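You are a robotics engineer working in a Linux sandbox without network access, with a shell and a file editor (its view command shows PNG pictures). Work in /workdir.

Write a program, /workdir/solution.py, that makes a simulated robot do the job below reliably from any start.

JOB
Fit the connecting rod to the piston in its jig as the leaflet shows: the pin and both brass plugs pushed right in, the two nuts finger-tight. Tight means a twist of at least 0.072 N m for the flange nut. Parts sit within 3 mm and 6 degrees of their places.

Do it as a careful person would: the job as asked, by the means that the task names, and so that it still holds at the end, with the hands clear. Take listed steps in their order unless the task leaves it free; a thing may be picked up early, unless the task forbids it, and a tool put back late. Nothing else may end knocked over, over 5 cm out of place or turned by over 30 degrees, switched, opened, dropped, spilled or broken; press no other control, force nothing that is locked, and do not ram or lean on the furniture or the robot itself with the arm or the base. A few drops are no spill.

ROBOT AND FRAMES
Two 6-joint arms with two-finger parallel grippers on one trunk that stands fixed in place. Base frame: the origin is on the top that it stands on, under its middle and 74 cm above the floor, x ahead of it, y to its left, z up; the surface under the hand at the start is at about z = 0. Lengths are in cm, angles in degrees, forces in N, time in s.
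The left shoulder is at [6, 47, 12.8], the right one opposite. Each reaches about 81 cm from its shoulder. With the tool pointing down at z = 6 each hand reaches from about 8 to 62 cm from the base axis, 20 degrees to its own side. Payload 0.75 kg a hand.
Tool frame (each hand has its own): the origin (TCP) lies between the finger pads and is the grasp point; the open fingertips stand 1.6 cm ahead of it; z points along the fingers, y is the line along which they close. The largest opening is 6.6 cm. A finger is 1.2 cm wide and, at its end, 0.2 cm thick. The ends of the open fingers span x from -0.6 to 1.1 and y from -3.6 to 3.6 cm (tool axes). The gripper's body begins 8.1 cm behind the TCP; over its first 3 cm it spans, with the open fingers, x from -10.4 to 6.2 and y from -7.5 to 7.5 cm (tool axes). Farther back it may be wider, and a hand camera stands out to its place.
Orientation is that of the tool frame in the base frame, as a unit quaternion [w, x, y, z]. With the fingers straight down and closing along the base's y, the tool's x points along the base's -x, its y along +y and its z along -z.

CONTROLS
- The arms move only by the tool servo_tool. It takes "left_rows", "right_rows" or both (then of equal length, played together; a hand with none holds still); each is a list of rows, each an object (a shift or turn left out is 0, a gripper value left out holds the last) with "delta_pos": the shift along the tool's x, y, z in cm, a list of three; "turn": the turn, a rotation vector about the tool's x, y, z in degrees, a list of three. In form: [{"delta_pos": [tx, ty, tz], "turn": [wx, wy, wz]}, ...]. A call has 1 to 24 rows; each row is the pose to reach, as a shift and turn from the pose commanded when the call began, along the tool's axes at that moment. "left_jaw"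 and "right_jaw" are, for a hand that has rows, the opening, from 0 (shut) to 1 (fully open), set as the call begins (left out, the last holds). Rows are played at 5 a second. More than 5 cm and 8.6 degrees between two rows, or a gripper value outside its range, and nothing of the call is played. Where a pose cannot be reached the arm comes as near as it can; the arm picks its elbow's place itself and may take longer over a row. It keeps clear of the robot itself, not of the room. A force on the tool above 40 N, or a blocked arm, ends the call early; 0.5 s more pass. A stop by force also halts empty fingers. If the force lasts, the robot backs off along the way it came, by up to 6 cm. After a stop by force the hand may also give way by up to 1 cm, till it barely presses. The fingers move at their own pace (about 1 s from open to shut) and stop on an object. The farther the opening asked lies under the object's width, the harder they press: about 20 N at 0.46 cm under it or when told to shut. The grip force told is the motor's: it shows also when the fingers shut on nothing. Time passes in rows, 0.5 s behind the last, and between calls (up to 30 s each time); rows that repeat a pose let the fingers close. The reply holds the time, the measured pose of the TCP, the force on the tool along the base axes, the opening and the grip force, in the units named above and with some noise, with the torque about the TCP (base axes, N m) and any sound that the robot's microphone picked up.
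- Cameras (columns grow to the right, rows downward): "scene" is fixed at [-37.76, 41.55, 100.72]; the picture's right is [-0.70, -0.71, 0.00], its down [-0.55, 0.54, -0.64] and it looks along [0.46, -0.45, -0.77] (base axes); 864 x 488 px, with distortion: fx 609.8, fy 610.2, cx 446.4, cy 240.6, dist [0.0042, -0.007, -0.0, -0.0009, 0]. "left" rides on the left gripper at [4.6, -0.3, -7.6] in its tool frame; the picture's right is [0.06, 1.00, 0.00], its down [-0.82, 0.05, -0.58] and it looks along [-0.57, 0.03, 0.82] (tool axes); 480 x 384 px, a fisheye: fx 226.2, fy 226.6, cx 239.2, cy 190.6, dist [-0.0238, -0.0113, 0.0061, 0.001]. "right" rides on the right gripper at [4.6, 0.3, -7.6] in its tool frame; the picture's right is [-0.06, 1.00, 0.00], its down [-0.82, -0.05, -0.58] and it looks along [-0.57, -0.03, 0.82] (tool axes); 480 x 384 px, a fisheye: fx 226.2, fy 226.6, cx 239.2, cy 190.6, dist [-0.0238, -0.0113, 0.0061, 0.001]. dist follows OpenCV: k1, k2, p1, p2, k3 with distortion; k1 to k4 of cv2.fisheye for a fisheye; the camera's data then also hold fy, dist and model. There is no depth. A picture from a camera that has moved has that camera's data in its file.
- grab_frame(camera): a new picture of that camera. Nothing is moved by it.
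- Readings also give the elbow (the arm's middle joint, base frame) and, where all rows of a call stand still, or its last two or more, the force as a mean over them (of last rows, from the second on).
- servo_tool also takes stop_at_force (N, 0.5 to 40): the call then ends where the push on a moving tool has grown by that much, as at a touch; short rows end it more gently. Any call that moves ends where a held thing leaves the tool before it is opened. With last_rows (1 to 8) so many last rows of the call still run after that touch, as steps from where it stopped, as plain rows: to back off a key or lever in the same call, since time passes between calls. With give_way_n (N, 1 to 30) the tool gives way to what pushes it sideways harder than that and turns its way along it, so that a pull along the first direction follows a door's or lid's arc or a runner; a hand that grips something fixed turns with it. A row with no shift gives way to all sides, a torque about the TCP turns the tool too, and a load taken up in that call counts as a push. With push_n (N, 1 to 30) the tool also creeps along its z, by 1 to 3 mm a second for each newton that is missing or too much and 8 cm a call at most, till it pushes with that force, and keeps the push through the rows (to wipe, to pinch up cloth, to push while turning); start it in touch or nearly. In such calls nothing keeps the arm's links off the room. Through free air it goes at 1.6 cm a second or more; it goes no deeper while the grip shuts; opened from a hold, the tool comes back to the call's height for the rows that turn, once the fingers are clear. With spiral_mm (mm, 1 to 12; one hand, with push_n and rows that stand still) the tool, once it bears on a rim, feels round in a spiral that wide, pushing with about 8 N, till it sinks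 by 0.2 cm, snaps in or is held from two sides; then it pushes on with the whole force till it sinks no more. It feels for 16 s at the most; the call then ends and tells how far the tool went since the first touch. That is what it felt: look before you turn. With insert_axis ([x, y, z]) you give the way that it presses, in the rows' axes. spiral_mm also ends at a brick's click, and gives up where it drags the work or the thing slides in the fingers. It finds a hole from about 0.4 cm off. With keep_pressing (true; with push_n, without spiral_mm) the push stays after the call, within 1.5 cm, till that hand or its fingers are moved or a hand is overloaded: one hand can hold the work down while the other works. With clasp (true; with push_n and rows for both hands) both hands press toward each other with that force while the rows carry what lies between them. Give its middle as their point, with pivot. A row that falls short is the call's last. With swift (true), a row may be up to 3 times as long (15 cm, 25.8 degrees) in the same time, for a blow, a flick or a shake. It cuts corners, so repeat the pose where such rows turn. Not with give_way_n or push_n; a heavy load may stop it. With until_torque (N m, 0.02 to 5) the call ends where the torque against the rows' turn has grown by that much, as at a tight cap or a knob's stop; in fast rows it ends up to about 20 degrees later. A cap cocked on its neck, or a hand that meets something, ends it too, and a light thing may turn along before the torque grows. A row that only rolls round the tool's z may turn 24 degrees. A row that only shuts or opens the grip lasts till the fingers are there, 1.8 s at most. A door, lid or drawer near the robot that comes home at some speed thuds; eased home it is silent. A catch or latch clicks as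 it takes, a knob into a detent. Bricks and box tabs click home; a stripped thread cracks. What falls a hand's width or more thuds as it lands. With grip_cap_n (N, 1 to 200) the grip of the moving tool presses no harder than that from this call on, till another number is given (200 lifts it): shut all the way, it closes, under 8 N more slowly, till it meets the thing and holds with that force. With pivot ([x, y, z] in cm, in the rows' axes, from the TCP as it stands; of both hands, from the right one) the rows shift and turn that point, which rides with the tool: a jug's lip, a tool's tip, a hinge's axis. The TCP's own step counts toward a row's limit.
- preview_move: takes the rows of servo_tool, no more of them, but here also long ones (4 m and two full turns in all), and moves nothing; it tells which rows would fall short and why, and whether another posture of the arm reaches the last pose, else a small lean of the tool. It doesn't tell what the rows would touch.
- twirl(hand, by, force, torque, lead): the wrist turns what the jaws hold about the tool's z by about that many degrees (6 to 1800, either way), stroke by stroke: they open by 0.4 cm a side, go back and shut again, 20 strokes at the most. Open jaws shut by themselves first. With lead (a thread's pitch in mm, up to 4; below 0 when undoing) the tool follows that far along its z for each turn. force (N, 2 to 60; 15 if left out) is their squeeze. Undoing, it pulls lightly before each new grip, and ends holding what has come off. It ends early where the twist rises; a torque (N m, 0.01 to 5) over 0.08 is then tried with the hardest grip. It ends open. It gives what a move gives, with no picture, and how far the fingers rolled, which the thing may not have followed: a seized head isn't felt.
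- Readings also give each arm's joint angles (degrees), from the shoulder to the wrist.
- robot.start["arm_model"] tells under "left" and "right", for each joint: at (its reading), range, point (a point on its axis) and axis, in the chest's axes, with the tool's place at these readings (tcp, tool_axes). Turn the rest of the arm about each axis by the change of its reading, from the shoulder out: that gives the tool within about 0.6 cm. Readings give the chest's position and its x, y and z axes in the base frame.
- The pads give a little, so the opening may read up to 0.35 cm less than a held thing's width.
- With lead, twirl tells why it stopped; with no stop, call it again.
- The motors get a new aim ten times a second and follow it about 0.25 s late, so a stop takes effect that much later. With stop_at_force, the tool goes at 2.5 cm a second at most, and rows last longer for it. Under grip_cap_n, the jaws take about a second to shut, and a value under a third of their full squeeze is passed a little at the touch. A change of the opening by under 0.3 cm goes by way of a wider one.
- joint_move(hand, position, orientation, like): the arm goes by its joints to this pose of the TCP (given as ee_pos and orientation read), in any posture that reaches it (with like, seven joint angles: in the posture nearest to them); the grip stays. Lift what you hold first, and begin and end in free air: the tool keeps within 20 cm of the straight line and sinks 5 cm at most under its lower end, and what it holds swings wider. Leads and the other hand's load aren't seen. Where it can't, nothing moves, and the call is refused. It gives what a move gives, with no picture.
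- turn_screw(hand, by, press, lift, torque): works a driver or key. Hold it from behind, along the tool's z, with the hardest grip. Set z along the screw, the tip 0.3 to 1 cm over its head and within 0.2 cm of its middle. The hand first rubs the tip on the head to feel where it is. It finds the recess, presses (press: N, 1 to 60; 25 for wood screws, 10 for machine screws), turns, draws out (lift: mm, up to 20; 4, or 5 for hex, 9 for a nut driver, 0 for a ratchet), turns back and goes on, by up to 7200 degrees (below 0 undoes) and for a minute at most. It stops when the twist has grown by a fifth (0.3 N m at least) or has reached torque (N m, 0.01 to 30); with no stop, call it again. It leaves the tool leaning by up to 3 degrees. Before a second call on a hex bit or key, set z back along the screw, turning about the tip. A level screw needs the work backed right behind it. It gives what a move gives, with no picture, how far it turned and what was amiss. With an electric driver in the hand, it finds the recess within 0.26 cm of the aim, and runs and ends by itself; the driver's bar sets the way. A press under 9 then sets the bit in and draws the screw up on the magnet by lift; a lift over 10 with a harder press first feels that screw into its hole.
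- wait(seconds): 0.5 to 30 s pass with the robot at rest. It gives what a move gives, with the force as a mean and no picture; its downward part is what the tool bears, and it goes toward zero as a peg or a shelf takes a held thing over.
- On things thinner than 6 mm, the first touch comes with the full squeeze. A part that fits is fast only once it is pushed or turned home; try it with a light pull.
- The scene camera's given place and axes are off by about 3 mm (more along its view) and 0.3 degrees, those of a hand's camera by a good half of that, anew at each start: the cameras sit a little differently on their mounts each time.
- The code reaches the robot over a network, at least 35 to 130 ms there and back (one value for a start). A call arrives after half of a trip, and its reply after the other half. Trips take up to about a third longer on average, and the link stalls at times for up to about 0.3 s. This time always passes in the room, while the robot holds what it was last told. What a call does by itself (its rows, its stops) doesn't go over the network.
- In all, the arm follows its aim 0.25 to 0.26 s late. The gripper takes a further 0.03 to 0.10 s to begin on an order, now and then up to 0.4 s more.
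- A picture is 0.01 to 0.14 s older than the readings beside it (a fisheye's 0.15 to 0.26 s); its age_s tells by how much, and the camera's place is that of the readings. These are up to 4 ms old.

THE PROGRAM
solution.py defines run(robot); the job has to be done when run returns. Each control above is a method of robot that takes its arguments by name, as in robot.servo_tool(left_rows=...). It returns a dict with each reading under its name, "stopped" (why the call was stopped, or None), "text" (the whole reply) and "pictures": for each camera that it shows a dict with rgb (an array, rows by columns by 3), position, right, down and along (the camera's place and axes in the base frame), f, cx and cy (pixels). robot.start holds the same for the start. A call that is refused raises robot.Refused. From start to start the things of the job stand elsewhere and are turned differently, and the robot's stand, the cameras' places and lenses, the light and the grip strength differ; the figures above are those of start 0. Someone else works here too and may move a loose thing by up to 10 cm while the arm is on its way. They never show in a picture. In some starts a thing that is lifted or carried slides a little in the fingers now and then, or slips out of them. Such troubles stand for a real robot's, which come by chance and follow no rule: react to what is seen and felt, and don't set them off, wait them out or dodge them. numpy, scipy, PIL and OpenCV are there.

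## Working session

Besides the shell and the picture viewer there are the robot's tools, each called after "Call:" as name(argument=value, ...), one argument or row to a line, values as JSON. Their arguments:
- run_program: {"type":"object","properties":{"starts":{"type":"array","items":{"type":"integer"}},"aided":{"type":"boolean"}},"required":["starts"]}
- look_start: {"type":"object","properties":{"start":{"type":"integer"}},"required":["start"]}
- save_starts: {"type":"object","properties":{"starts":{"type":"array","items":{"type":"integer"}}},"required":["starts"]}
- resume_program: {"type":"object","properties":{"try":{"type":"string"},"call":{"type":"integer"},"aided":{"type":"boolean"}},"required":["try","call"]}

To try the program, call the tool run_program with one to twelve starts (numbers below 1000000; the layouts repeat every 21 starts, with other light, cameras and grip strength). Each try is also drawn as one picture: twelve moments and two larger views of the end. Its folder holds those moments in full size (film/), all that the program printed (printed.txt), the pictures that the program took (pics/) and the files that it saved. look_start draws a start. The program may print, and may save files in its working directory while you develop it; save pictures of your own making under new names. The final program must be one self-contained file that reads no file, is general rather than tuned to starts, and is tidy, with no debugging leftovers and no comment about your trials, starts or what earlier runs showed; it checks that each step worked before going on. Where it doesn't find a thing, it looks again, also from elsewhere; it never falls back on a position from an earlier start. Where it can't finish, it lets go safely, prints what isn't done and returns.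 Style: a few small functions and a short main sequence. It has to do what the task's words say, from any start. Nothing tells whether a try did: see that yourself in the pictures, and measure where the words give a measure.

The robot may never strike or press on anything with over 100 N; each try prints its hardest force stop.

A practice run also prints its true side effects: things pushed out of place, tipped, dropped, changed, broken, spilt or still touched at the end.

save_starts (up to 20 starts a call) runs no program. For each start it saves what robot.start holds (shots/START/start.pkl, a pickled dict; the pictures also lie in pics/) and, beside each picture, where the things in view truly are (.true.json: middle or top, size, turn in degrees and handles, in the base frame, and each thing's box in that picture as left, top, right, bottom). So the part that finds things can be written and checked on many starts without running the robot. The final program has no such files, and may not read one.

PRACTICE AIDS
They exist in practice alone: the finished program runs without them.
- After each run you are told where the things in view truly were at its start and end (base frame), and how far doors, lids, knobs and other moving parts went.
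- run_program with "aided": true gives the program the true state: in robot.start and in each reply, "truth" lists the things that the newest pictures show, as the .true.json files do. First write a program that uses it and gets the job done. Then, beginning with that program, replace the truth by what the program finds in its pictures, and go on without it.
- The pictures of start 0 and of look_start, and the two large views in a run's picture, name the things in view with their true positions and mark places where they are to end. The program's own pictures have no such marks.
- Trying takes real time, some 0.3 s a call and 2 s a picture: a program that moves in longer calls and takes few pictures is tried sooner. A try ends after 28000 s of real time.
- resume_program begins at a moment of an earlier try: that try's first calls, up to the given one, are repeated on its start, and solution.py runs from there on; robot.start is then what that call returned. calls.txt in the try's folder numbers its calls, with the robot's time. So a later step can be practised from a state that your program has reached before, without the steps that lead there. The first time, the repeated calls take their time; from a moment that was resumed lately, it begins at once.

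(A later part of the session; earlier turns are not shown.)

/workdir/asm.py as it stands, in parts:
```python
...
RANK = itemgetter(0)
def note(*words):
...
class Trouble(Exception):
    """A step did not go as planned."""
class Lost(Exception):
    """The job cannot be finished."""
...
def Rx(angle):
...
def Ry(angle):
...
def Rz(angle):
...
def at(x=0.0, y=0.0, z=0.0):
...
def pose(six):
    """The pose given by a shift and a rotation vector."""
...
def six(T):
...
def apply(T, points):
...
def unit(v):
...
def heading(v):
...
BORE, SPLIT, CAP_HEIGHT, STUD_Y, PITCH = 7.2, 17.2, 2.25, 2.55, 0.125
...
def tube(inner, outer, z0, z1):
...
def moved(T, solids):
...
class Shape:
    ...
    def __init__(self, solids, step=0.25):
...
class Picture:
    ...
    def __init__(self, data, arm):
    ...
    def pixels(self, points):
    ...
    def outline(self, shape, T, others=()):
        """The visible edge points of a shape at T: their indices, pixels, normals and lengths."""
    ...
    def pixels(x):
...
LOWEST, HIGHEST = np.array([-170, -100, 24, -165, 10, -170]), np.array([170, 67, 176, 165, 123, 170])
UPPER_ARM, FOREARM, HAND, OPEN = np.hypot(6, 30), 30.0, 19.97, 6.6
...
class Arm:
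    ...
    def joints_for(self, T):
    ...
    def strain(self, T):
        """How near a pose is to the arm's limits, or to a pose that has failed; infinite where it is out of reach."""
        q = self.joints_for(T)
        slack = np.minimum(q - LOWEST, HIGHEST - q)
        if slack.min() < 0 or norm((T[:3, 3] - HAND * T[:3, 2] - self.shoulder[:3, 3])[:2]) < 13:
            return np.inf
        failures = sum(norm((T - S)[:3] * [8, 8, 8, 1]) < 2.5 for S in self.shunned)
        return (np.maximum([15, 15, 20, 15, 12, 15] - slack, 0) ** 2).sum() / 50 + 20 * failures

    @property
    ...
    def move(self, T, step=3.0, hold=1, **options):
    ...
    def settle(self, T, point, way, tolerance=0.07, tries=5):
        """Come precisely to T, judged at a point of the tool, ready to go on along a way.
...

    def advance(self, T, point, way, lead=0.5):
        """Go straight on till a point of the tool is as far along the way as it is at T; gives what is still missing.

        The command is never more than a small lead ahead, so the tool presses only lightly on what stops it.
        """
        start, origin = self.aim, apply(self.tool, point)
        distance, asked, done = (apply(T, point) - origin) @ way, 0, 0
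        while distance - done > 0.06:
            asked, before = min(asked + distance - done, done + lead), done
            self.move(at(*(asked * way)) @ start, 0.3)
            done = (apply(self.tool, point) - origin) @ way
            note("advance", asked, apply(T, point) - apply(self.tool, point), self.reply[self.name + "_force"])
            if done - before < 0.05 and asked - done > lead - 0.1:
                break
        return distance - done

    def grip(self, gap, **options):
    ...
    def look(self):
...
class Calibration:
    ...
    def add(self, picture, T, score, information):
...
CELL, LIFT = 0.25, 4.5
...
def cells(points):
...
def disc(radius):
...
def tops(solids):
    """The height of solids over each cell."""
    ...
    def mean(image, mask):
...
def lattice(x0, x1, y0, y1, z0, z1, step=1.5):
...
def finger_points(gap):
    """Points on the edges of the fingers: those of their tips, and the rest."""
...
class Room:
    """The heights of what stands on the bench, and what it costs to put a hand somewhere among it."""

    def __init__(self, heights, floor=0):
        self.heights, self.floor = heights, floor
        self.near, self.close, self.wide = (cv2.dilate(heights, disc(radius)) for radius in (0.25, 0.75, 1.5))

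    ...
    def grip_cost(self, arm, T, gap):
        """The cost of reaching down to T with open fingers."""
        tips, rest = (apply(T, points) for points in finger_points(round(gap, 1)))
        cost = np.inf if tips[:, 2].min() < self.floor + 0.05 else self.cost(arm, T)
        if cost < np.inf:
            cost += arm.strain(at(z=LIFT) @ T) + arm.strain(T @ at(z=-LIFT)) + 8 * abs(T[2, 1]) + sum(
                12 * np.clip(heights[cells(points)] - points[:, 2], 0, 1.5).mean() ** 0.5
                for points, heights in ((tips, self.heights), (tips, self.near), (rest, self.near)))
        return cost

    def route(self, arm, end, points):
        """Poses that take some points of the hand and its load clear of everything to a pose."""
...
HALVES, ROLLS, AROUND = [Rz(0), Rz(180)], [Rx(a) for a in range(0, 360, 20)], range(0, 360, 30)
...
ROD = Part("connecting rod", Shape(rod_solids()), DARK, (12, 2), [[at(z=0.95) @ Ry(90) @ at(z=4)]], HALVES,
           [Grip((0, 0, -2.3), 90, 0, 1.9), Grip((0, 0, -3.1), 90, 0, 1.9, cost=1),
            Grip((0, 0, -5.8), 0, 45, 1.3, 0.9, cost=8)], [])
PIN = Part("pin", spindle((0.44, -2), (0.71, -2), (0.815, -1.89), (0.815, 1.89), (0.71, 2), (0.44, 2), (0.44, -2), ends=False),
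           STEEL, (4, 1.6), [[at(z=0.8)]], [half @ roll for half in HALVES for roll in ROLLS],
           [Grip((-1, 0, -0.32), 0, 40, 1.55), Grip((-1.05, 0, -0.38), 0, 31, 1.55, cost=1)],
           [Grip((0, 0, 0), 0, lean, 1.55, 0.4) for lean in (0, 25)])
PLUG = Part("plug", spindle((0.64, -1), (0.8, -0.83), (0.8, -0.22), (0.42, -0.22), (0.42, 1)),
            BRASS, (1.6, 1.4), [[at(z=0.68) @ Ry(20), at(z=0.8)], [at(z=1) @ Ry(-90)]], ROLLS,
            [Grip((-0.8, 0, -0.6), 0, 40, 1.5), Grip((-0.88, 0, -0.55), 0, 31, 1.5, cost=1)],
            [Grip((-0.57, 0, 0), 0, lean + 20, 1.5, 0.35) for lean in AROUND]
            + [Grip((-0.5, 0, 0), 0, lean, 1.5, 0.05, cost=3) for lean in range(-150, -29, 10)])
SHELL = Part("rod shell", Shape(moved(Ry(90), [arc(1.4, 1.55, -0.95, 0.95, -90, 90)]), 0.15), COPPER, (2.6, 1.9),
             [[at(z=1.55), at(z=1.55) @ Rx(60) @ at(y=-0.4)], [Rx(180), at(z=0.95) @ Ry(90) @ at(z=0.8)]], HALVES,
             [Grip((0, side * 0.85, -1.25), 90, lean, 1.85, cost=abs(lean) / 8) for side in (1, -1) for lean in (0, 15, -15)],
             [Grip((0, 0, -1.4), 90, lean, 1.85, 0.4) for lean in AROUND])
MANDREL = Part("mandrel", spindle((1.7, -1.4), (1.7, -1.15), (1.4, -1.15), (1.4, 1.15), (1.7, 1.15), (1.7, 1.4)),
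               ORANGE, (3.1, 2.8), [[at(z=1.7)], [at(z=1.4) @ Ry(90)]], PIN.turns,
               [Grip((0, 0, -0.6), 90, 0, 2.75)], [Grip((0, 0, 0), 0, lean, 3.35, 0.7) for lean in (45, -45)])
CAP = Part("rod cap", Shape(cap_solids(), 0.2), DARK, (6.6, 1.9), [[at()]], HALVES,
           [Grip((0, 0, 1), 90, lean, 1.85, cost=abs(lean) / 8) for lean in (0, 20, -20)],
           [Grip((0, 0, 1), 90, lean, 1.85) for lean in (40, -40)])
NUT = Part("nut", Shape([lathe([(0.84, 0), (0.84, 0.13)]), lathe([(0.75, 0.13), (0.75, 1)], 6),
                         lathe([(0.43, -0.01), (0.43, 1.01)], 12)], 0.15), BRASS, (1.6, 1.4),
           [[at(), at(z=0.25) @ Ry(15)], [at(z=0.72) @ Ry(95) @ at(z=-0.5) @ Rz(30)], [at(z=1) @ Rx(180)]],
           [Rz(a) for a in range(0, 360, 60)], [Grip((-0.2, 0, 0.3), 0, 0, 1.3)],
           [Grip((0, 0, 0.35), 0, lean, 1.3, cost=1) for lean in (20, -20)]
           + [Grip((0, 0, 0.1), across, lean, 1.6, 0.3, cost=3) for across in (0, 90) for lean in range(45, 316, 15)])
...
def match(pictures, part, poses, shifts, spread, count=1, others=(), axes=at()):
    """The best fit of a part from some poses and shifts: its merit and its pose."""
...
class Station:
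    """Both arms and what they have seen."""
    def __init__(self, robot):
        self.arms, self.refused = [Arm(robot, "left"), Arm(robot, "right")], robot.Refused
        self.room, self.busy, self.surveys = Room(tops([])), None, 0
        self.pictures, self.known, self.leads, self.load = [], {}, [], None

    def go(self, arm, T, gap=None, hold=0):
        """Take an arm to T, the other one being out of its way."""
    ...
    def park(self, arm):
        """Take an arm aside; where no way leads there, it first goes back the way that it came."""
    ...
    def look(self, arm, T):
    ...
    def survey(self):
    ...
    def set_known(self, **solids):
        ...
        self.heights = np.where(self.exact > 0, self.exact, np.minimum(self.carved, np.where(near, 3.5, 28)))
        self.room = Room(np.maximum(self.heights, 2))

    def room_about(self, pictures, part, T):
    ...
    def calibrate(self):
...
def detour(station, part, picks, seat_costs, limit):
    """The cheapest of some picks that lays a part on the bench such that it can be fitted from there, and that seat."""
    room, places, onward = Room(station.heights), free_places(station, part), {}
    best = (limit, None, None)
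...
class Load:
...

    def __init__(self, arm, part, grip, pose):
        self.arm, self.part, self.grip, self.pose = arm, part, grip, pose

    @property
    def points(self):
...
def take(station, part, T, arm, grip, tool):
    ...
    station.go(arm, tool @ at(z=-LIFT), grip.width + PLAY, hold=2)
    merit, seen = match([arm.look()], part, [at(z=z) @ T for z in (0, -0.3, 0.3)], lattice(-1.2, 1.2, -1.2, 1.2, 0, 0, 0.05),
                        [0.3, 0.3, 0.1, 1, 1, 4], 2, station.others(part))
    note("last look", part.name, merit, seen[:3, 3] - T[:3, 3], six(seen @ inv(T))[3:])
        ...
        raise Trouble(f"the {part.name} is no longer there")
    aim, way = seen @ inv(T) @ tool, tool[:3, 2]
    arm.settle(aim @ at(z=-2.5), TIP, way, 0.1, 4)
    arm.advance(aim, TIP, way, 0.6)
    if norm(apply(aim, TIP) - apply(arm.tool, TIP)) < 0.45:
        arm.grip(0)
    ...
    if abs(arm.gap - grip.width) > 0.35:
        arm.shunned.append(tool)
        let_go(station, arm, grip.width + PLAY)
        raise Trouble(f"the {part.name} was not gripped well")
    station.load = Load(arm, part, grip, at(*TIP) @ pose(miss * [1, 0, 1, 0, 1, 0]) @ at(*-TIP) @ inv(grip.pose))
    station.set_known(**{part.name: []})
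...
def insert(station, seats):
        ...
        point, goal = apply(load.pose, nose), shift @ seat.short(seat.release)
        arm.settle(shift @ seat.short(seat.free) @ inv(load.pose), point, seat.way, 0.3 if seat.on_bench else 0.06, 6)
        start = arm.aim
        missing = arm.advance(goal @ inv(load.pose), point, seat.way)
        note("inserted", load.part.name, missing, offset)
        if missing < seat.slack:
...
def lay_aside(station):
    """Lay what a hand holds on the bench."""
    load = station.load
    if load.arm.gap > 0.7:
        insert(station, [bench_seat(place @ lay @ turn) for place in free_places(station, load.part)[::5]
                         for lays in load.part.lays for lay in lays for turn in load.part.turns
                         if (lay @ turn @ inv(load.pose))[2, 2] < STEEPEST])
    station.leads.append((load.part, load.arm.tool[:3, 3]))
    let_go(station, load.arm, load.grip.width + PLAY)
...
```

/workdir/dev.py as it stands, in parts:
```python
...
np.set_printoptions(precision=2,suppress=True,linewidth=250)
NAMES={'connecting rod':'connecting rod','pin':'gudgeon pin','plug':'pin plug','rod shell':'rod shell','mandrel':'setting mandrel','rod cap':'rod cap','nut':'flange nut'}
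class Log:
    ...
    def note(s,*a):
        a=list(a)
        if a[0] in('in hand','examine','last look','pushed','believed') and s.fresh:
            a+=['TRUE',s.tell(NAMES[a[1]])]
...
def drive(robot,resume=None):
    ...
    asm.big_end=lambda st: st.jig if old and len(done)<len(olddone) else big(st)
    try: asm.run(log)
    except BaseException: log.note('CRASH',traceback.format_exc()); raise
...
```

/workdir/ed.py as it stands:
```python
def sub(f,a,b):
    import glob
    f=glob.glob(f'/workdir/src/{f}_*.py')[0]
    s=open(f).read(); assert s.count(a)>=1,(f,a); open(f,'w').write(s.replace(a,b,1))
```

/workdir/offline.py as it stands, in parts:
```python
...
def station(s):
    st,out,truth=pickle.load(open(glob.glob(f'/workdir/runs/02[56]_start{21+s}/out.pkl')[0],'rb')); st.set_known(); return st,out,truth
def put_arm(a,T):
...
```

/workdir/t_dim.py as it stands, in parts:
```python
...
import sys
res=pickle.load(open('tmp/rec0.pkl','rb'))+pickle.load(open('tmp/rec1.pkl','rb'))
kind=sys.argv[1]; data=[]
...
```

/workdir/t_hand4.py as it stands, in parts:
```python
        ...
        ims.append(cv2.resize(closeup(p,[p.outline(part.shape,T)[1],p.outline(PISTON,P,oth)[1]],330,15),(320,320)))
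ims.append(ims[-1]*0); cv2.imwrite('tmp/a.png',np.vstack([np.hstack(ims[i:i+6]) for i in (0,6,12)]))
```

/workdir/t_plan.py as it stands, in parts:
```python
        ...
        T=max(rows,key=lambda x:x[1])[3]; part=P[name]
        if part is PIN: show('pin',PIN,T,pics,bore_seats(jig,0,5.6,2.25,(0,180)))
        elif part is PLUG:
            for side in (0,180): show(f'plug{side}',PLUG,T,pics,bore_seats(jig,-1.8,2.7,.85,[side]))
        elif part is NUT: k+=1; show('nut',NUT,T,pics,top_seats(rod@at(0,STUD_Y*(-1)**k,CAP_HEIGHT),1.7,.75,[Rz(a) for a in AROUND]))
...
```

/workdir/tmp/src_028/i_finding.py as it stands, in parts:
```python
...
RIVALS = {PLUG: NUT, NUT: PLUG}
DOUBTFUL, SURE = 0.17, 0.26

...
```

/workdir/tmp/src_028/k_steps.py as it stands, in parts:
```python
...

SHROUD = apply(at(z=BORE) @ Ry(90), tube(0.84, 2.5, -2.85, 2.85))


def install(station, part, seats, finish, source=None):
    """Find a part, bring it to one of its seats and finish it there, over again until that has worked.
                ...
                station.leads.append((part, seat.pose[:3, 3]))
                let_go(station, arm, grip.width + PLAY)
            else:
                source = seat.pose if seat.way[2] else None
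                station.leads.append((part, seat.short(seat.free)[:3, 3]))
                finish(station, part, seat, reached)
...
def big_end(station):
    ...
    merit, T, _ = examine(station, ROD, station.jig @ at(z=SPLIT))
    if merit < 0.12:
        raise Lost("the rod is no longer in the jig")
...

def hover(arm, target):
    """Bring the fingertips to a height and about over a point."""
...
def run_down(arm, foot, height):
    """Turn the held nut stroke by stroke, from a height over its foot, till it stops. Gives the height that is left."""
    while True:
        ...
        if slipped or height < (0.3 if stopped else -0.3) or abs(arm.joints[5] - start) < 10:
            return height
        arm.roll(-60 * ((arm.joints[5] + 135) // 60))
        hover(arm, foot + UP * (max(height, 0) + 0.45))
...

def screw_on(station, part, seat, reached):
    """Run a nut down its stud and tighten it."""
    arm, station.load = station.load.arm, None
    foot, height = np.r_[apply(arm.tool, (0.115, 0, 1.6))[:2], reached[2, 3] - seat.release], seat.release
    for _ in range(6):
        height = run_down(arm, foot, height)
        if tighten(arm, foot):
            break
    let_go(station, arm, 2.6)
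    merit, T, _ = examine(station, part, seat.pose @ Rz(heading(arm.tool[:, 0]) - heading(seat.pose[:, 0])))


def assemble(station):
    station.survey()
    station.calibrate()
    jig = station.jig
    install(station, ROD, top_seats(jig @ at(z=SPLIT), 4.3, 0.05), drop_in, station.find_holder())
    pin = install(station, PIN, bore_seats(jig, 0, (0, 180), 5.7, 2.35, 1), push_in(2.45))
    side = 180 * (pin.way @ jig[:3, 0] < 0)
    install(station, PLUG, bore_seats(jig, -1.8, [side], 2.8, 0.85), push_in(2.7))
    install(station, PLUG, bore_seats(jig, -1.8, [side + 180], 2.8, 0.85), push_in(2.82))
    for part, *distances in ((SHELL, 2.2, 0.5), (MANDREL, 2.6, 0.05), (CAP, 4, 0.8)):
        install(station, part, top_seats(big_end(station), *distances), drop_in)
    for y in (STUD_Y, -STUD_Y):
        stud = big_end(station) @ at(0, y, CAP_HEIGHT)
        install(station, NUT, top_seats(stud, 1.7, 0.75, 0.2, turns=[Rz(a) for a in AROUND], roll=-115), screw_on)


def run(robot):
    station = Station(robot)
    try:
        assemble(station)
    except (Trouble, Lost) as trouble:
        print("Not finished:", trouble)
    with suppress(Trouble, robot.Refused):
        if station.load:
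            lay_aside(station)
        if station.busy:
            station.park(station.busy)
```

```bash
cd /workdir && cat > tmp/edit1.py <<'EOF'
import sys; sys.path.insert(0,'/workdir')
from ed import sub
# --- arm
sub('d','''        q = self.joints_for(T)
        slack = np.minimum(q - LOWEST, HIGHEST - q)
        if slack.min() < 0 or norm((T[:3, 3] - HAND * T[:3, 2] - self.shoulder[:3, 3])[:2]) < 13:
            return np.inf
        failures = sum(norm((T - S)[:3] * [8, 8, 8, 1]) < 2.5 for S in self.shunned)
        return (np.maximum([15, 15, 20, 15, 12, 15] - slack, 0) ** 2).sum() / 50 + 20 * failures
''','''        q, wrist = self.joints_for(T), (T[:3, 3] - HAND * T[:3, 2] - self.shoulder[:3, 3])[:2]
        slack = np.minimum(q - LOWEST, HIGHEST - q)
        if slack.min() < 0 or norm(wrist) < 13:
            return np.inf
        failures = sum(norm((T - S)[:3] * [8, 8, 8, 1]) < 2.5 for S in self.shunned)
        across_trunk = 0.4 * max(-self.side * T[1, 3] - 10, 0) + 3 * max(-wrist[0], 0) * (abs(wrist[1]) > 42)
        return (np.maximum([15, 15, 20, 15, 12, 15] - slack, 0) ** 2).sum() / 50 + across_trunk + 20 * failures
''')
sub('d','''    def advance(self, T, point, way, lead=0.5):
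        """Go straight on till a point of the tool is as far along the way as it is at T; gives what is still missing.

        The command is never more than a small lead ahead, so the tool presses only lightly on what stops it.
        """
        start, origin = self.aim, apply(self.tool, point)
        distance, asked, done = (apply(T, point) - origin) @ way, 0, 0
        while distance - done > 0.06:
            asked, before = min(asked + distance - done, done + lead), done
            self.move(at(*(asked * way)) @ start, 0.3)
            done = (apply(self.tool, point) - origin) @ way
            note("advance", asked, apply(T, point) - apply(self.tool, point), self.reply[self.name + "_force"])
            if done - before < 0.05 and asked - done > lead - 0.1:
                break
        return distance - done
''','''    def advance(self, T, point, way, force=9):
        """Go straight on in small steps till a point of the tool is as far along the way as at T, or meets a force.

        Gives the distance that is still missing.
        """
        start, origin = self.aim, apply(self.tool, point)
        distance, asked, done, push = (apply(T, point) - origin) @ way, 0, 0, 0
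        while distance - done > 0.06 and push < force and asked - done < 1.6:
            asked += np.clip(distance - done, 0.1, 0.55 if push < 5 else 0.25)
            self.move(at(*(asked * way)) @ start, 0.3)
            done, push = (apply(self.tool, point) - origin) @ way, -way @ self.reply[self.name + "_force"]
            note("advance", asked, apply(T, point) - apply(self.tool, point), self.reply[self.name + "_force"])
        return distance - done
''')
# --- room
sub('f','''    def __init__(self, heights, floor=0):
        self.heights, self.floor = heights, floor
''','''    def __init__(self, heights, exact, floor=0):
        self.heights, self.exact, self.floor = heights, cv2.dilate(exact, disc(0.25)), floor
''')
sub('f','''        tips, rest = (apply(T, points) for points in finger_points(round(gap, 1)))
        cost = np.inf if tips[:, 2].min() < self.floor + 0.05 else self.cost(arm, T)
        if cost < np.inf:
            cost += arm.strain(at(z=LIFT) @ T) + arm.strain(T @ at(z=-LIFT)) + 8 * abs(T[2, 1]) + sum(
                12 * np.clip(heights[cells(points)] - points[:, 2], 0, 1.5).mean() ** 0.5
                for points, heights in ((tips, self.heights), (tips, self.near), (rest, self.near)))
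        return cost
''','''        tips, rest = (apply(T, points) for points in finger_points(round(gap, 1)))
        cost = np.inf if tips[:, 2].min() < self.floor + 0.05 else self.cost(arm, T)
        if cost < np.inf:
            cost += (arm.strain(at(z=LIFT) @ T) + self.cost(arm, T @ at(z=-LIFT))) / 2 + 8 * abs(T[2, 1])
            cost += sum(12 * np.clip(heights[cells(points)] - points[:, 2], 0, 1.5).mean() ** 0.5
                        for points, heights in ((tips, self.heights), (tips, self.near), (rest, self.near)))
            cost += sum(20 * np.clip(self.exact[cells(points)] - points[:, 2], 0, 1.5).max() for points in (tips, rest))
        return cost
''')
sub('h','self.room, self.busy, self.surveys = Room(tops([])), None, 0','self.room, self.busy, self.surveys = Room(tops([]), tops([])), None, 0')
sub('h','self.room = Room(np.maximum(self.heights, 2))','self.room = Room(np.maximum(self.heights, 2), self.exact)')
sub('h','''self.heights),
                    apply(T''','''self.heights),
                    tops(self.others(part)), apply(T''')
sub('j','Room(station.heights), free','Room(station.heights, station.exact), free')
# --- take
sub('j','''    def __init__(self, arm, part, grip, pose):
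        self.arm, self.part, self.grip, self.pose = arm, part, grip, pose
''','''    def __init__(self, arm, part, grip, pose):
        self.arm, self.part, self.grip, self.pose = arm, part, grip, pose
        self.origin = arm.tool @ pose
''')
sub('j','''    merit, seen = match([arm.look()], part, [at(z=z) @ T for z in (0, -0.3, 0.3)], lattice(-1.2, 1.2, -1.2, 1.2, 0, 0, 0.05),
                        [0.3, 0.3, 0.1, 1, 1, 4], 2, station.others(part))''','''    merit, seen = match([arm.look()], part, [T], lattice(-1.2, 1.2, -1.2, 1.2, 0, 0, 0.05),
                        [0.3, 0.3, 0.05, 1, 1, 4], 1, station.others(part))''')
sub('j','''    aim, way = seen @ inv(T) @ tool, tool[:3, 2]
    arm.settle(aim @ at(z=-2.5), TIP, way, 0.1, 4)
    arm.advance(aim, TIP, way, 0.6)
''','''    aim, way = seen @ inv(T) @ tool, unit(tool[:3, 2] - 1.5 * UP)
    arm.shunned.append(tool)
    arm.settle(at(*(-2.2 * way)) @ aim, TIP, way, 0.1, 4)
    arm.advance(aim, TIP, way, 7)
''')
sub('j','''        arm.shunned.append(tool)
        let_go(station, arm, grip.width + PLAY)
        raise Trouble(f"the {part.name} was not gripped well")
''','''        let_go(station, arm, grip.width + PLAY)
        raise Trouble(f"the {part.name} was not gripped well")
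    arm.shunned.pop()
''')
sub('j','''    """Lay what a hand holds on the bench."""
    load = station.load
    if load.arm.gap > 0.7:
        insert(station, [bench_seat(place @ lay @ turn) for place in free_places(station, load.part)[::5]
                         for lays in load.part.lays for lay in lays for turn in load.part.turns
                         if (lay @ turn @ inv(load.pose))[2, 2] < STEEPEST])
''','''    """Lay what a hand holds on the bench, or else put it back where it was taken."""
    load = station.load
    if load.arm.gap > 0.7:
        seats = [bench_seat(place @ lay @ turn) for place in free_places(station, load.part)[::5]
                 for lays in load.part.lays for lay in lays for turn in load.part.turns
                 if (lay @ turn @ inv(load.pose))[2, 2] < STEEPEST]
        insert(station, seats or [Seat(load.origin, -UP, LIFT, 0.1, 0.4, on_bench=True)])
''')
sub('j','0.3 if seat.on_bench else 0.06, 6)','0.06 if seat.slack < 2 else 0.3, 6)')
EOF
python tmp/edit1.py && python - <<'EOF'
s=open('/workdir/src/k_steps.py').read()
a=s.index('def install('); b=s.index('def hover(')
new='''def install(station, part, seats, finish, home=None):
    """Find a part, bring it to one of its seats and finish it there, over again until that has worked.

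    Its home is a pose at which to look for it first. Gives the seat.
    """
    sources = [] if home is None else [home]
    for _ in range(10):
        try:
            if station.load:
                lay_aside(station)
            T, pictures = find(station, part, sources)
            arm, grip, tool, goals = choose(station, station.room_about(pictures, part, T), part, T, seats)
            take(station, part, T, arm, grip, tool)
            seat, reached = insert(station, goals)
            if seat.on_bench:
                station.leads.append((part, seat.pose[:3, 3]))
                let_go(station, arm, grip.width + PLAY)
            else:
                sources = [seat.pose] if seat.way[2] else []
                station.leads.append((part, seat.short(seat.free)[:3, 3]))
                finish(station, part, seat, reached)
                station.forget(part, seat.short(seat.free))
                station.fitted += 1
                return seat
        except (Trouble, station.refused) as trouble:
            note("TROUBLE", part.name, trouble)
    raise Lost(f"the {part.name} could not be fitted")


def drop_in(station, part, seat, _):
    """Let a part go and see that it sits in its place."""
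    let_go(station, station.load.arm, station.load.grip.width + PLAY)
    merit, T, _ = examine(station, part, seat.pose)
    miss = six(inv(seat.pose) @ T)
    if merit > FAINT:
        station.set_known(**{part.name: moved(T, part.shape.solids)})
    if merit < FAINT or norm(miss[:3]) > 0.4 or norm(miss[4:]) > 8:
        raise Trouble(f"the {part.name} does not sit right")


def bore_seats(jig, centre, sides, *distances):
    poses = [(jig @ Rz(side) @ at(centre, 0, BORE) @ Rx(roll), roll) for side in sides for roll in (0, 20, -20, 40, -40)]
    return [Seat(T, jig[:3, 0] * round(T[:3, 0] @ jig[:3, 0]), *distances, cost=abs(roll) / 8) for T, roll in poses]


def side_of(station, seat):
    return 180 * (seat.way @ station.jig[:3, 0] < 0)


def push_home(station, part, side):
    """Push a part that stands out of the bore right in with the shut fingertips. Tells whether it is there."""
    (depth, stroke), tail = PUSHES[part], part.shape.points[:, 0].min()
    seats, pushed = bore_seats(station.jig, -depth, [side], stroke, 0), False
    for _ in range(5):
        _, seat, arm, hold = min([(*best_seat(station, arm, hold, seats), arm, hold)
                                  for arm, hold in product(station.arms, PUSHERS)], key=RANK)
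        with suppress(Trouble):
            picture = station.look(arm, seat.pose @ hold @ at(z=-LIFT))
            goal = jig_offset(station, picture, True) @ seat.pose
            merit, T = match([picture], part, [goal @ at(-tail)], np.outer(np.linspace(-2, 0.7, 55), seat.way),
                             [0.2, 0.02, 0.02, 0.1, 0.1, 0.1], 1, [apply(goal @ at(depth), SHROUD)], goal)
            end = depth - apply(inv(goal) @ T, (tail, 0, 0))[0]
            note("pushed", part.name, pushed, merit, end)
            if pushed and (merit < FAINT or end < 3):
                return merit > FAINT
            arm.grip(0)
            arm.settle(goal @ at(-stroke) @ hold, TIP, seat.way, 0.1, 4)
            start = arm.aim
            pushed = arm.advance(goal @ hold, TIP, seat.way) < 0.3
            arm.move(start, 1)
    raise Lost(f"the {part.name} sticks in the bore")


def push_in(station, part, seat, _):
    """Let a part go in the bore and push it home."""
    let_go(station, station.load.arm, 2.6)
    if not push_home(station, part, side_of(station, seat)):
        raise Trouble(f"the {part.name} has not stayed in the bore")


def fit_plugs(station, side):
    """The second plug may push the first one out a little, so that one is pushed once more."""
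    seats = [bore_seats(station.jig, -1.8, [side + turn], 2.8, 0.45, 0.35) for turn in (0, 180)]
    for each in seats:
        install(station, PLUG, each, push_in)
    if not push_home(station, PLUG, side):
        station.fitted -= 1
        install(station, PLUG, seats[0], push_in)


def top_seats(T, *distances, turns=HALVES, roll=None):
    return [Seat(T @ turn, -UP, *distances, roll=roll) for turn in turns]


def big_end(station):
    """Where the big end of the rod stands now: the jig's pockets leave it some play along the pin."""
    place = station.jig @ at(z=SPLIT)
    with suppress(Trouble):
        merit, T, _ = examine(station, ROD, place)
        if merit > FAINT:
            miss = inv(place) @ T
            place = place @ at(np.clip(miss[0, 3], -0.3, 0.3)) @ Rz(heading(miss[:, 0]))
    station.set_known(**{ROD.name: moved(place, ROD.shape.solids)})
    return place


'''
s=s[:a]+new+s[b:]
s=s.replace('''SHROUD = apply(at(z=BORE) @ Ry(90), tube(0.84, 2.5, -2.85, 2.85))
''','''ORDER = (ROD, PIN, PLUG, PLUG, SHELL, MANDREL, CAP, NUT, NUT)
SHROUD = apply(Ry(90), tube(0.84, 2.5, -2.85, 2.85))
PUSHERS = [at(z=-0.3) @ Ry(180 - lean) @ at(0.17, 0, -1.6) for lean in (40, 31)]
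PUSHES = {PIN: (2.45, 3.2), PLUG: (2.75, 1.5)}      # how far from the middle the fingertips end, and their stroke
''')
a=s.index('def screw_on(')
s=s[:a]+'''def screw_on(station, part, seat, reached):
    """Run a nut down its stud, tighten it and see that it is down."""
    arm, station.load = station.load.arm, None
    foot, height = np.r_[apply(arm.tool, (0.115, 0, 1.6))[:2], reached[2, 3] - seat.release], seat.release
    start = arm.aim
    for attempt in range(4):
        tight = False
        with suppress(Trouble):
            if attempt:
                station.go(arm, at(z=3) @ start, 2.4)
                hover(arm, foot + UP * (height + 0.45))
                arm.grip(0)
            run_down(arm, foot, height)
            tight = tighten(arm, foot)
        let_go(station, arm, 2.6)
        merit, T, _ = examine(station, part, at(*seat.pose[:3, 3]) @ Rz(heading(arm.tool[:, 0]) + 180))
        miss = T[:3, 3] - seat.pose[:3, 3]
        if merit < DOUBTFUL or norm(miss[:2]) > 0.4:
            raise Trouble("the nut has not stayed on its stud")
        if tight and miss[2] < 0.2:
            return
        height = max(miss[2], 0)
    raise Lost("the nut does not come tight")


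def assemble(station):
    station.survey()
    station.calibrate()
    install(station, ROD, top_seats(station.jig @ at(z=SPLIT), 4.3, 0.05), drop_in, station.find_holder())
    seat = install(station, PIN, bore_seats(station.jig, 0, (0, 180), 5.7, 2.35, 0.9), push_in)
    fit_plugs(station, side_of(station, seat))
    for part, *distances in ((SHELL, 2.2, 0.5), (MANDREL, 2.6, 0.05), (CAP, 4, 0.8)):
        install(station, part, top_seats(big_end(station), *distances), drop_in)
    for y in (STUD_Y, -STUD_Y):
        stud = big_end(station) @ at(0, y, CAP_HEIGHT)
        install(station, NUT, top_seats(stud, 1.7, 0.75, 0.2, turns=[Rz(a) for a in AROUND], roll=-115), screw_on)


def run(robot):
    station = Station(robot)
    try:
        assemble(station)
    except (Trouble, Lost, robot.Refused) as trouble:
        print(f"Stopped because {trouble}. Not done:", ", ".join(part.name for part in ORDER[station.fitted:]))
    with suppress(Trouble, robot.Refused):
        if station.load:
            lay_aside(station)
        if station.busy:
            station.park(station.busy)
'''
s=s.replace('''from a height over its foot, till it stops. Gives the height that is left."""''','''from a height over its foot, till it stops."""''').replace('''            return height
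''','''            return
''')
open('/workdir/src/k_steps.py','w').write(s)
import sys; sys.path.insert(0,'/workdir')
from ed import sub
sub('i','DOUBTFUL, SURE = 0.17, 0.26','FAINT, DOUBTFUL, SURE = 0.12, 0.17, 0.26')
sub('j','if merit < 0.12:','if merit < FAINT:')
sub('h','self.pictures, self.known, self.leads, self.load = [], {}, [], None','self.pictures, self.known, self.leads, self.load, self.fitted = [], {}, [], None, 0')
s=open('/workdir/src/i_finding.py').read().rstrip()+'''


def find(station, part, sources):
    """The pose of a part and close pictures of it: at one of some likely poses, or else on the bench."""
    for source in sources:
        merit, T, pictures = examine(station, part, source)
        if merit > DOUBTFUL:
            return T, pictures
    station.set_known(**{part.name: []})
    return locate(station, part)


'''
open('/workdir/src/i_finding.py','w').write(s)
EOF
python build.py && python -m pyflakes asm.py; grep -n "hover" -A8 src/k_steps.py | head -20
```

```text
1533 lines
115:def hover(arm, target):
116-    """Bring the fingertips to a height and about over a point."""
117-    for _ in range(5):
118-        miss = target - apply(arm.tool, (0, 0, 1.6))
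119:        note("hover", miss)
120-        if abs(miss[2]) < 0.12 and norm(miss[:2]) < 0.25:
121-            break
122-        arm.move(at(*(miss * [0.5, 0.5, 0.8])) @ arm.aim, 0.5)
123-
124-
125-def run_down(arm, foot, height):
126-    """Turn the held nut stroke by stroke, from a height over its foot, till it stops."""
127-    while True:
--
137:        hover(arm, foot + UP * (max(height, 0) + 0.45))
138-        arm.grip(0)
139-
140-
141-def tighten(arm, foot):
142-    """Take the nut in the middle of the pads and turn it about its axis. Tells whether it has held against that."""
python3.13: No module named pyflakes
```

```bash
cd /workdir && python - <<'EOF'
from ed import sub
sub('k','2.8, 0.45, 0.35)','2.8, 0.45, 0.3)')
sub('j','note("inserted", load.part.name, missing, offset)','note("inserted", load.part.name, missing, offset, apply(inv(shift @ seat.pose) @ arm.tool, (-0.17, 0, 1.6)), apply(inv(shift @ seat.pose) @ arm.tool @ load.pose, (0, 0, 0)))')
s=open('dev.py').read()
s=s.replace('''    try: asm.run(log)''','''    push=asm.push_home
    asm.push_home=lambda *a: True if old and len(done)<len(olddone) else push(*a)
    try: asm.run(log)''')
s=s.replace("if a[0] in('in hand','examine','last look','pushed','believed') and s.fresh:","if a[0] in('in hand','examine','last look','pushed','believed','inserted') and s.fresh:")
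open('dev.py','w').write(s)
EOF
python build.py; cat solution.py; python - <<'EOF'
import ast,builtins,sys
src=open('/workdir/asm.py').read(); t=ast.parse(src)
defined=set(dir(builtins))
for n in ast.walk(t):
    if isinstance(n,(ast.FunctionDef,ast.ClassDef)): defined.add(n.name)
    elif isinstance(n,ast.arg): defined.add(n.arg)
    elif isinstance(n,ast.Name) and isinstance(n.ctx,ast.Store): defined.add(n.id)
    elif isinstance(n,ast.alias): defined.add(n.asname or n.name)
    elif isinstance(n,ast.ExceptHandler) and n.name: defined.add(n.name)
print({n.id for n in ast.walk(t) if isinstance(n,ast.Name) and n.id not in defined})
EOF
sed -i 's/bore_seats(jig,0,5.6,2.25,(0,180))/bore_seats(jig,0,(0,180),5.7,2.35,.9)/; s/bore_seats(jig,-1.8,2.7,.85,\[side\])/bore_seats(jig,-1.8,[side],2.8,.45,.3)/' t_plan.py; sed -i 's/st.set_known(); return st,out,truth/st.fitted=0; [a.__dict__.setdefault("trail",[]) for a in st.arms]; st.set_known(); return st,out,truth/' offline.py; export OMP_NUM_THREADS=1; (python t_plan.py "range(0,10)" > tmp/p0.txt 2>&1 &  python t_plan.py "range(10,20)" > tmp/p1.txt 2>&1; wait); cat tmp/p0.txt tmp/p1.txt | awk '{d=$5; if ($8=="detour") d=$9; if (d>9 || $3=="FAIL" || $0 ~ /rror|not rec/) print}'
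```

```text
1533 lines
import sys; sys.path.insert(0,'/workdir')
from dev import drive
def run(robot): drive(robot)
set()
 0 plug0    l2    direct   inf seat  1.1 detour 11.3 pick 10.7 to [39.  -4.5  0.8] 0.9s
 0 plug180  l2    direct   inf seat  1.4 detour 10.7 pick 10.7 to [32.  -8.   0.8] 0.8s
 0 d shell  r3    direct   0.0 seat  0.0  0.3s
 0 rod cap  r0    direct   0.0 seat  0.0  0.3s
 0 nut      r0    direct  23.8 seat  0.0  0.3s
 1 d shell  l0    direct   inf seat  0.0 detour 1.0 pick 0.0 to [25.   -8.    1.55] 0.4s
 1 rod cap  r2    direct   2.6 seat  0.0  0.4s
 1 plug0    r2    direct  30.9 seat  5.0 detour 9.2 pick 8.2 to [ 28.5  -11.5    0.68] 0.4s
1 gudgeon pin not recognised
 1 plug0    r1    direct  17.0 seat  5.0  0.4s
 2 rod cap  r0    direct   0.9 seat  0.0  0.3s
 2 d shell  r0    direct 114.7 seat  0.0  0.3s
 3 rod cap  r0    direct   0.1 seat  0.0  0.3s
3 rod shell not recognised
 4 d shell  l2    direct   9.6 seat  0.0  0.4s
 4 rod cap  r0    direct   inf seat  0.0 detour 0.0 pick 0.0 to [25.  6.  0.] 0.3s
 5 rod cap  l0    direct   0.2 seat  0.0  0.4s
 5 d shell  r0    direct   0.0 seat  0.0  0.3s
 6 plug0    r1    direct  10.0 seat  0.8  0.4s
 6 d shell  r0    direct   0.0 seat  0.0  0.3s
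6 rod cap not recognised
 7 d shell  l0    direct   0.0 seat  0.0  0.4s
 7 rod cap  r0    direct   0.0 seat  0.0  0.4s
 8 rod cap  l3    direct   inf seat  0.0 detour 0.1 pick 0.1 to [32.  -4.5  0. ] 0.3s
 8 d shell  l4    direct   5.4 seat  0.0  0.4s
 8 plug0    r1    direct  11.9 seat  0.8  0.4s
 9 plug180  l0    direct   9.3 seat  0.1  0.4s
 9 d shell  l4    direct  18.9 seat  0.0  0.4s
 9 rod cap  l0    direct  10.1 seat  0.0  0.4s
10 plug0    l6    direct   inf seat  0.5 detour 20.2 pick 20.2 to [32.    2.5   0.68] 0.5s
10 plug180  l6    direct  43.7 seat  1.3 detour 20.3 pick 20.2 to [32.    2.5   0.68] 0.4s
10 rod cap  l0    direct   0.3 seat  0.0  0.3s
10 d shell  l3    direct   0.0 seat  0.0  0.3s
11 rod cap not recognised
11 mandrel  r0    direct  12.0 seat  0.0  0.3s
11 d shell  r0    direct   0.0 seat  0.0  0.3s
11 pin      r0    direct  11.4 seat  0.0  0.4s
12 pin      l1    direct  10.8 seat  0.7  0.4s
12 plug0    r26   direct   inf seat  1.1 detour 25.0 pick 24.3 to [28.5 -8.   0.8] 1.7s
12 plug180  r26   direct   inf seat  0.9 detour 24.3 pick 24.3 to [32.  -1.   0.8] 1.9s
12 rod cap  r0    direct   0.0 seat  0.0  0.3s
12 d shell  r2    direct  12.8 seat  0.0  0.3s
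13 plug0    l13   direct   inf seat  0.3 detour 22.4 pick 18.2 to [  7.5  -15.     0.68] 1.4s
13 plug180  l13   direct  45.9 seat  4.8 detour 19.2 pick 18.2 to [35.5  13.    0.68] 0.8s
13 rod cap  r0    direct   0.0 seat  0.0  0.3s
13 d shell  r4    direct  11.1 seat  0.0  0.4s
14 pin      l0    direct  16.0 seat  0.3  0.4s
14 rod cap  r0    direct   0.1 seat  0.0  0.4s
14 nut      r29   direct   inf seat  0.0 detour 44.4 pick 4.4 to [  3.5  -15.     0.76] 1.0s
15 d shell  l0    direct   0.0 seat  0.0  0.4s
15 rod cap not recognised
16 d shell  r0    direct 119.9 seat  0.0  0.6s
16 plug180  r1    direct  10.6 seat  0.7  0.3s
16 plug180  r1    direct  11.1 seat  0.7  0.2s
17 d shell  r0    direct   0.0 seat  0.0  0.3s
17 rod cap  r0    direct   0.1 seat  0.0  0.4s
17 nut      r0    direct  19.3 seat  0.0  0.4s
18 rod cap  l0    direct   inf seat  0.0 detour 1.2 pick 0.0 to [28.5 -4.5  0. ] 0.3s
18 flange nut not recognised
18 d shell  r0    direct   0.5 seat  0.0  0.3s
18 pin      r1    direct  10.9 seat  0.1  0.4s
19 pin      l1    direct  13.1 seat  0.3  0.4s
19 rod shell not recognised
19 rod cap  r2    direct   2.7 seat  0.0  0.4s
```

```bash
cd /workdir && cat > t_one.py <<'EOF'
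from offline import *
import asm,sys
P={'gudgeon pin':PIN,'pin plug':PLUG,'rod shell':SHELL,'setting mandrel':MANDREL,'rod cap':CAP,'flange nut':NUT}
res=pickle.load(open('tmp/rec0.pkl','rb'))+pickle.load(open('tmp/rec1.pkl','rb'))
ims=[]
for s,want in eval(sys.argv[1]):
    st,out,_=station(s); st.leads=[]; st.load=None; st.known[ROD.name]=st.known.pop('rod'); jig=st.jig; rod=jig@at(z=SPLIT); st.set_known(**{ROD.name:moved(rod,ROD.shape.solids)})
    for (name,t,pics),r in zip(out[1:],[r for r in res if r[0]==s]):
        if P[name] is not eval(want): continue
        rows=[x for x in r[3] if norm(x[4][:2]-t['centre'][:2])<1.3]
        if not rows: continue
        T=max(rows,key=lambda x:x[1])[3]; part=P[name]; room=st.room_about(pics,part,T)
        opts=grips_at(room,st.arms,part,T,part.grips+part.spare)
        print(s,name,'in jig',six(inv(jig)@T),'true',t['centre'],t['tilt'],'floor',round(room.floor,2))
        for c,arm,g,tool in opts[:5]:
            tips,rest=(apply(tool,p) for p in finger_points(round(g.width+PLAY,1)))
            print('  ',round(c,1),arm.name,(part.grips+part.spare).index(g),'body',round(room.cost(arm,tool),1),round(room.cost(arm,tool@at(z=-LIFT)),1),'exact',[round((room.exact[cells(p)]-p[:,2]).max(),2) for p in(tips,rest)],'dir',tool[:3,2],'y',tool[:3,1])
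        if opts[0][0]>10:
            c,arm,g,tool=opts[0]; tips,rest=(apply(tool,p) for p in finger_points(round(g.width+PLAY,1)))
            for p in pics: ims.append(cv2.resize(closeup(p,[p.outline(part.shape,T)[1],p.pixels(tips)],400,30),(400,400)))
while len(ims)%3: ims.append(ims[0]*0)
cv2.imwrite('tmp/a.png',np.vstack([np.hstack(ims[i:i+3]) for i in range(0,len(ims),3)]))
EOF
python t_one.py "[(2,'SHELL'),(16,'SHELL'),(0,'NUT'),(17,'NUT')]"
```

```text
2 rod shell in jig [ 4.86  4.15  2.51 -0.12 -0.07 43.44] true [9.7, -5.3, 1.8] 0 floor 0.96
   114.7 left 0 body 34.1 26.6 exact [np.float64(1.74), np.float64(12.51)] dir [ 0.  0. -1.] y [-0.69  0.73  0.  ]
   114.7 right 0 body 34.1 26.6 exact [np.float64(1.74), np.float64(12.51)] dir [ 0.  0. -1.] y [-0.69  0.73  0.  ]
   115.1 left 4 body 34.2 25.6 exact [np.float64(1.45), np.float64(3.66)] dir [-0.19 -0.18 -0.97] y [ 0.69 -0.73 -0.  ]
   115.1 right 4 body 34.2 25.6 exact [np.float64(1.45), np.float64(3.66)] dir [-0.19 -0.18 -0.97] y [ 0.69 -0.73 -0.  ]
   117.1 right 1 body 33.0 27.1 exact [np.float64(2.06), np.float64(14.46)] dir [ 0.19  0.18 -0.97] y [-0.69  0.73  0.  ]
16 rod shell in jig [   4.91    2.95    2.64    0.2    -0.15 -144.52] true [11.0, -5.1, 1.8] 0 floor 1.09
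   119.9 left 0 body 33.9 26.4 exact [np.float64(5.54), np.float64(10.38)] dir [ 0.  0. -1.] y [-0.58  0.81  0.  ]
   119.9 right 0 body 33.9 26.4 exact [np.float64(5.54), np.float64(10.38)] dir [ 0.  0. -1.] y [-0.58  0.81  0.  ]
   120.5 left 4 body 34.0 25.4 exact [np.float64(4.93), np.float64(7.77)] dir [-0.21 -0.15 -0.97] y [ 0.58 -0.81 -0.  ]
   120.5 right 4 body 34.0 25.4 exact [np.float64(4.93), np.float64(7.77)] dir [-0.21 -0.15 -0.97] y [ 0.58 -0.81 -0.  ]
   121.0 left 3 body 33.9 26.4 exact [np.float64(5.55), np.float64(12.71)] dir [ 0.  0. -1.] y [ 0.58 -0.81 -0.  ]
0 flange nut in jig [-13.03  13.23  -0.04  -0.1   -0.11 -86.26] true [2.8, -18.1, 0.5] 0 floor -0.05
   0.0 right 0 body 0.0 0.0 exact [np.float64(-0.26), np.float64(-3.39)] dir [ 0.  0. -1.] y [ 0.07 -1.    0.  ]
   0.0 right 0 body 0.0 0.0 exact [np.float64(-0.26), np.float64(-3.39)] dir [ 0.  0. -1.] y [-0.07  1.   -0.  ]
   0.0 right 0 body 0.0 0.0 exact [np.float64(-0.26), np.float64(-3.38)] dir [ 0.  0. -1.] y [-0.83 -0.56 -0.  ]
   0.0 right 0 body 0.0 0.0 exact [np.float64(-0.26), np.float64(-3.4)] dir [ 0.  0. -1.] y [0.83 0.56 0.  ]
   0.0 right 0 body 0.0 0.0 exact [np.float64(-0.26), np.float64(-3.39)] dir [ 0.  0. -1.] y [ 0.9  -0.44  0.  ]
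0 flange nut in jig [-38.44  -4.21  -0.05   0.     0.11 -82.5 ] true [20.1, -43.5, 0.5] 0 floor -0.06
   19.8 right 1 body 13.0 11.5 exact [np.float64(-0.13), np.float64(-2.89)] dir [-0.13 -0.32 -0.94] y [ 0.92 -0.38 -0.  ]
   21.3 right 1 body 15.0 10.7 exact [np.float64(-0.14), np.float64(-2.9)] dir [-0.21  0.27 -0.94] y [-0.79 -0.61  0.  ]
   23.8 right 0 body 15.9 15.8 exact [np.float64(-0.25), np.float64(-3.38)] dir [-0. -0. -1.] y [-0.92  0.38  0.  ]
   27.5 right 0 body 18.4 18.2 exact [np.float64(-0.25), np.float64(-3.38)] dir [-0. -0. -1.] y [ 0.79  0.61 -0.  ]
   28.2 right 0 body 18.9 18.7 exact [np.float64(-0.25), np.float64(-3.38)] dir [-0. -0. -1.] y [ 0.92 -0.38 -0.  ]
17 flange nut in jig [-31.24  12.98  -0.03  -0.06  -0.05  11.14] true [3.1, -31.3, 0.5] 0 floor -0.05
   0.0 right 0 body 0.0 0.0 exact [np.float64(-0.26), np.float64(-3.39)] dir [ 0.  0. -1.] y [-0.98 -0.19 -0.  ]
   1.0 right 1 body 0.0 0.0 exact [np.float64(-0.15), np.float64(-2.91)] dir [ 0.32 -0.11 -0.94] y [0.33 0.94 0.  ]
   4.3 right 1 body 3.3 0.0 exact [np.float64(-0.15), np.float64(-2.92)] dir [-0.26 -0.22 -0.94] y [ 0.65 -0.76 -0.  ]
   16.0 right 0 body 10.6 10.6 exact [np.float64(-0.26), np.float64(-3.39)] dir [ 0.  0. -1.] y [-0.33 -0.94 -0.  ]
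   17.4 right 0 body 11.6 11.6 exact [np.float64(-0.26), np.float64(-3.4)] dir [ 0.  0. -1.] y [-0.65  0.76  0.  ]
17 flange nut in jig [ -34.71   16.69   -0.02   -0.07    0.12 -151.96] true [-0.6, -34.7, 0.5] 0 floor -0.03
   17.6 right 1 body 11.8 9.6 exact [np.float64(-0.16), np.float64(-2.93)] dir [ 0.34 -0.01 -0.94] y [ 0.04  1.   -0.  ]
   19.0 right 1 body 13.8 8.3 exact [np.float64(-0.16), np.float64(-2.92)] dir [-0.18 -0.29 -0.94] y [ 0.85 -0.53 -0.  ]
   19.3 right 0 body 12.9 12.8 exact [np.float64(-0.28), np.float64(-3.41)] dir [-0. -0. -1.] y [-0.89 -0.47  0.  ]
   25.6 right 0 body 17.1 16.9 exact [np.float64(-0.28), np.float64(-3.41)] dir [-0. -0. -1.] y [-0.04 -1.    0.  ]
   26.9 right 0 body 18.0 17.8 exact [np.float64(-0.28), np.float64(-3.41)] dir [-0. -0. -1.] y [-0.85  0.53  0.  ]
```

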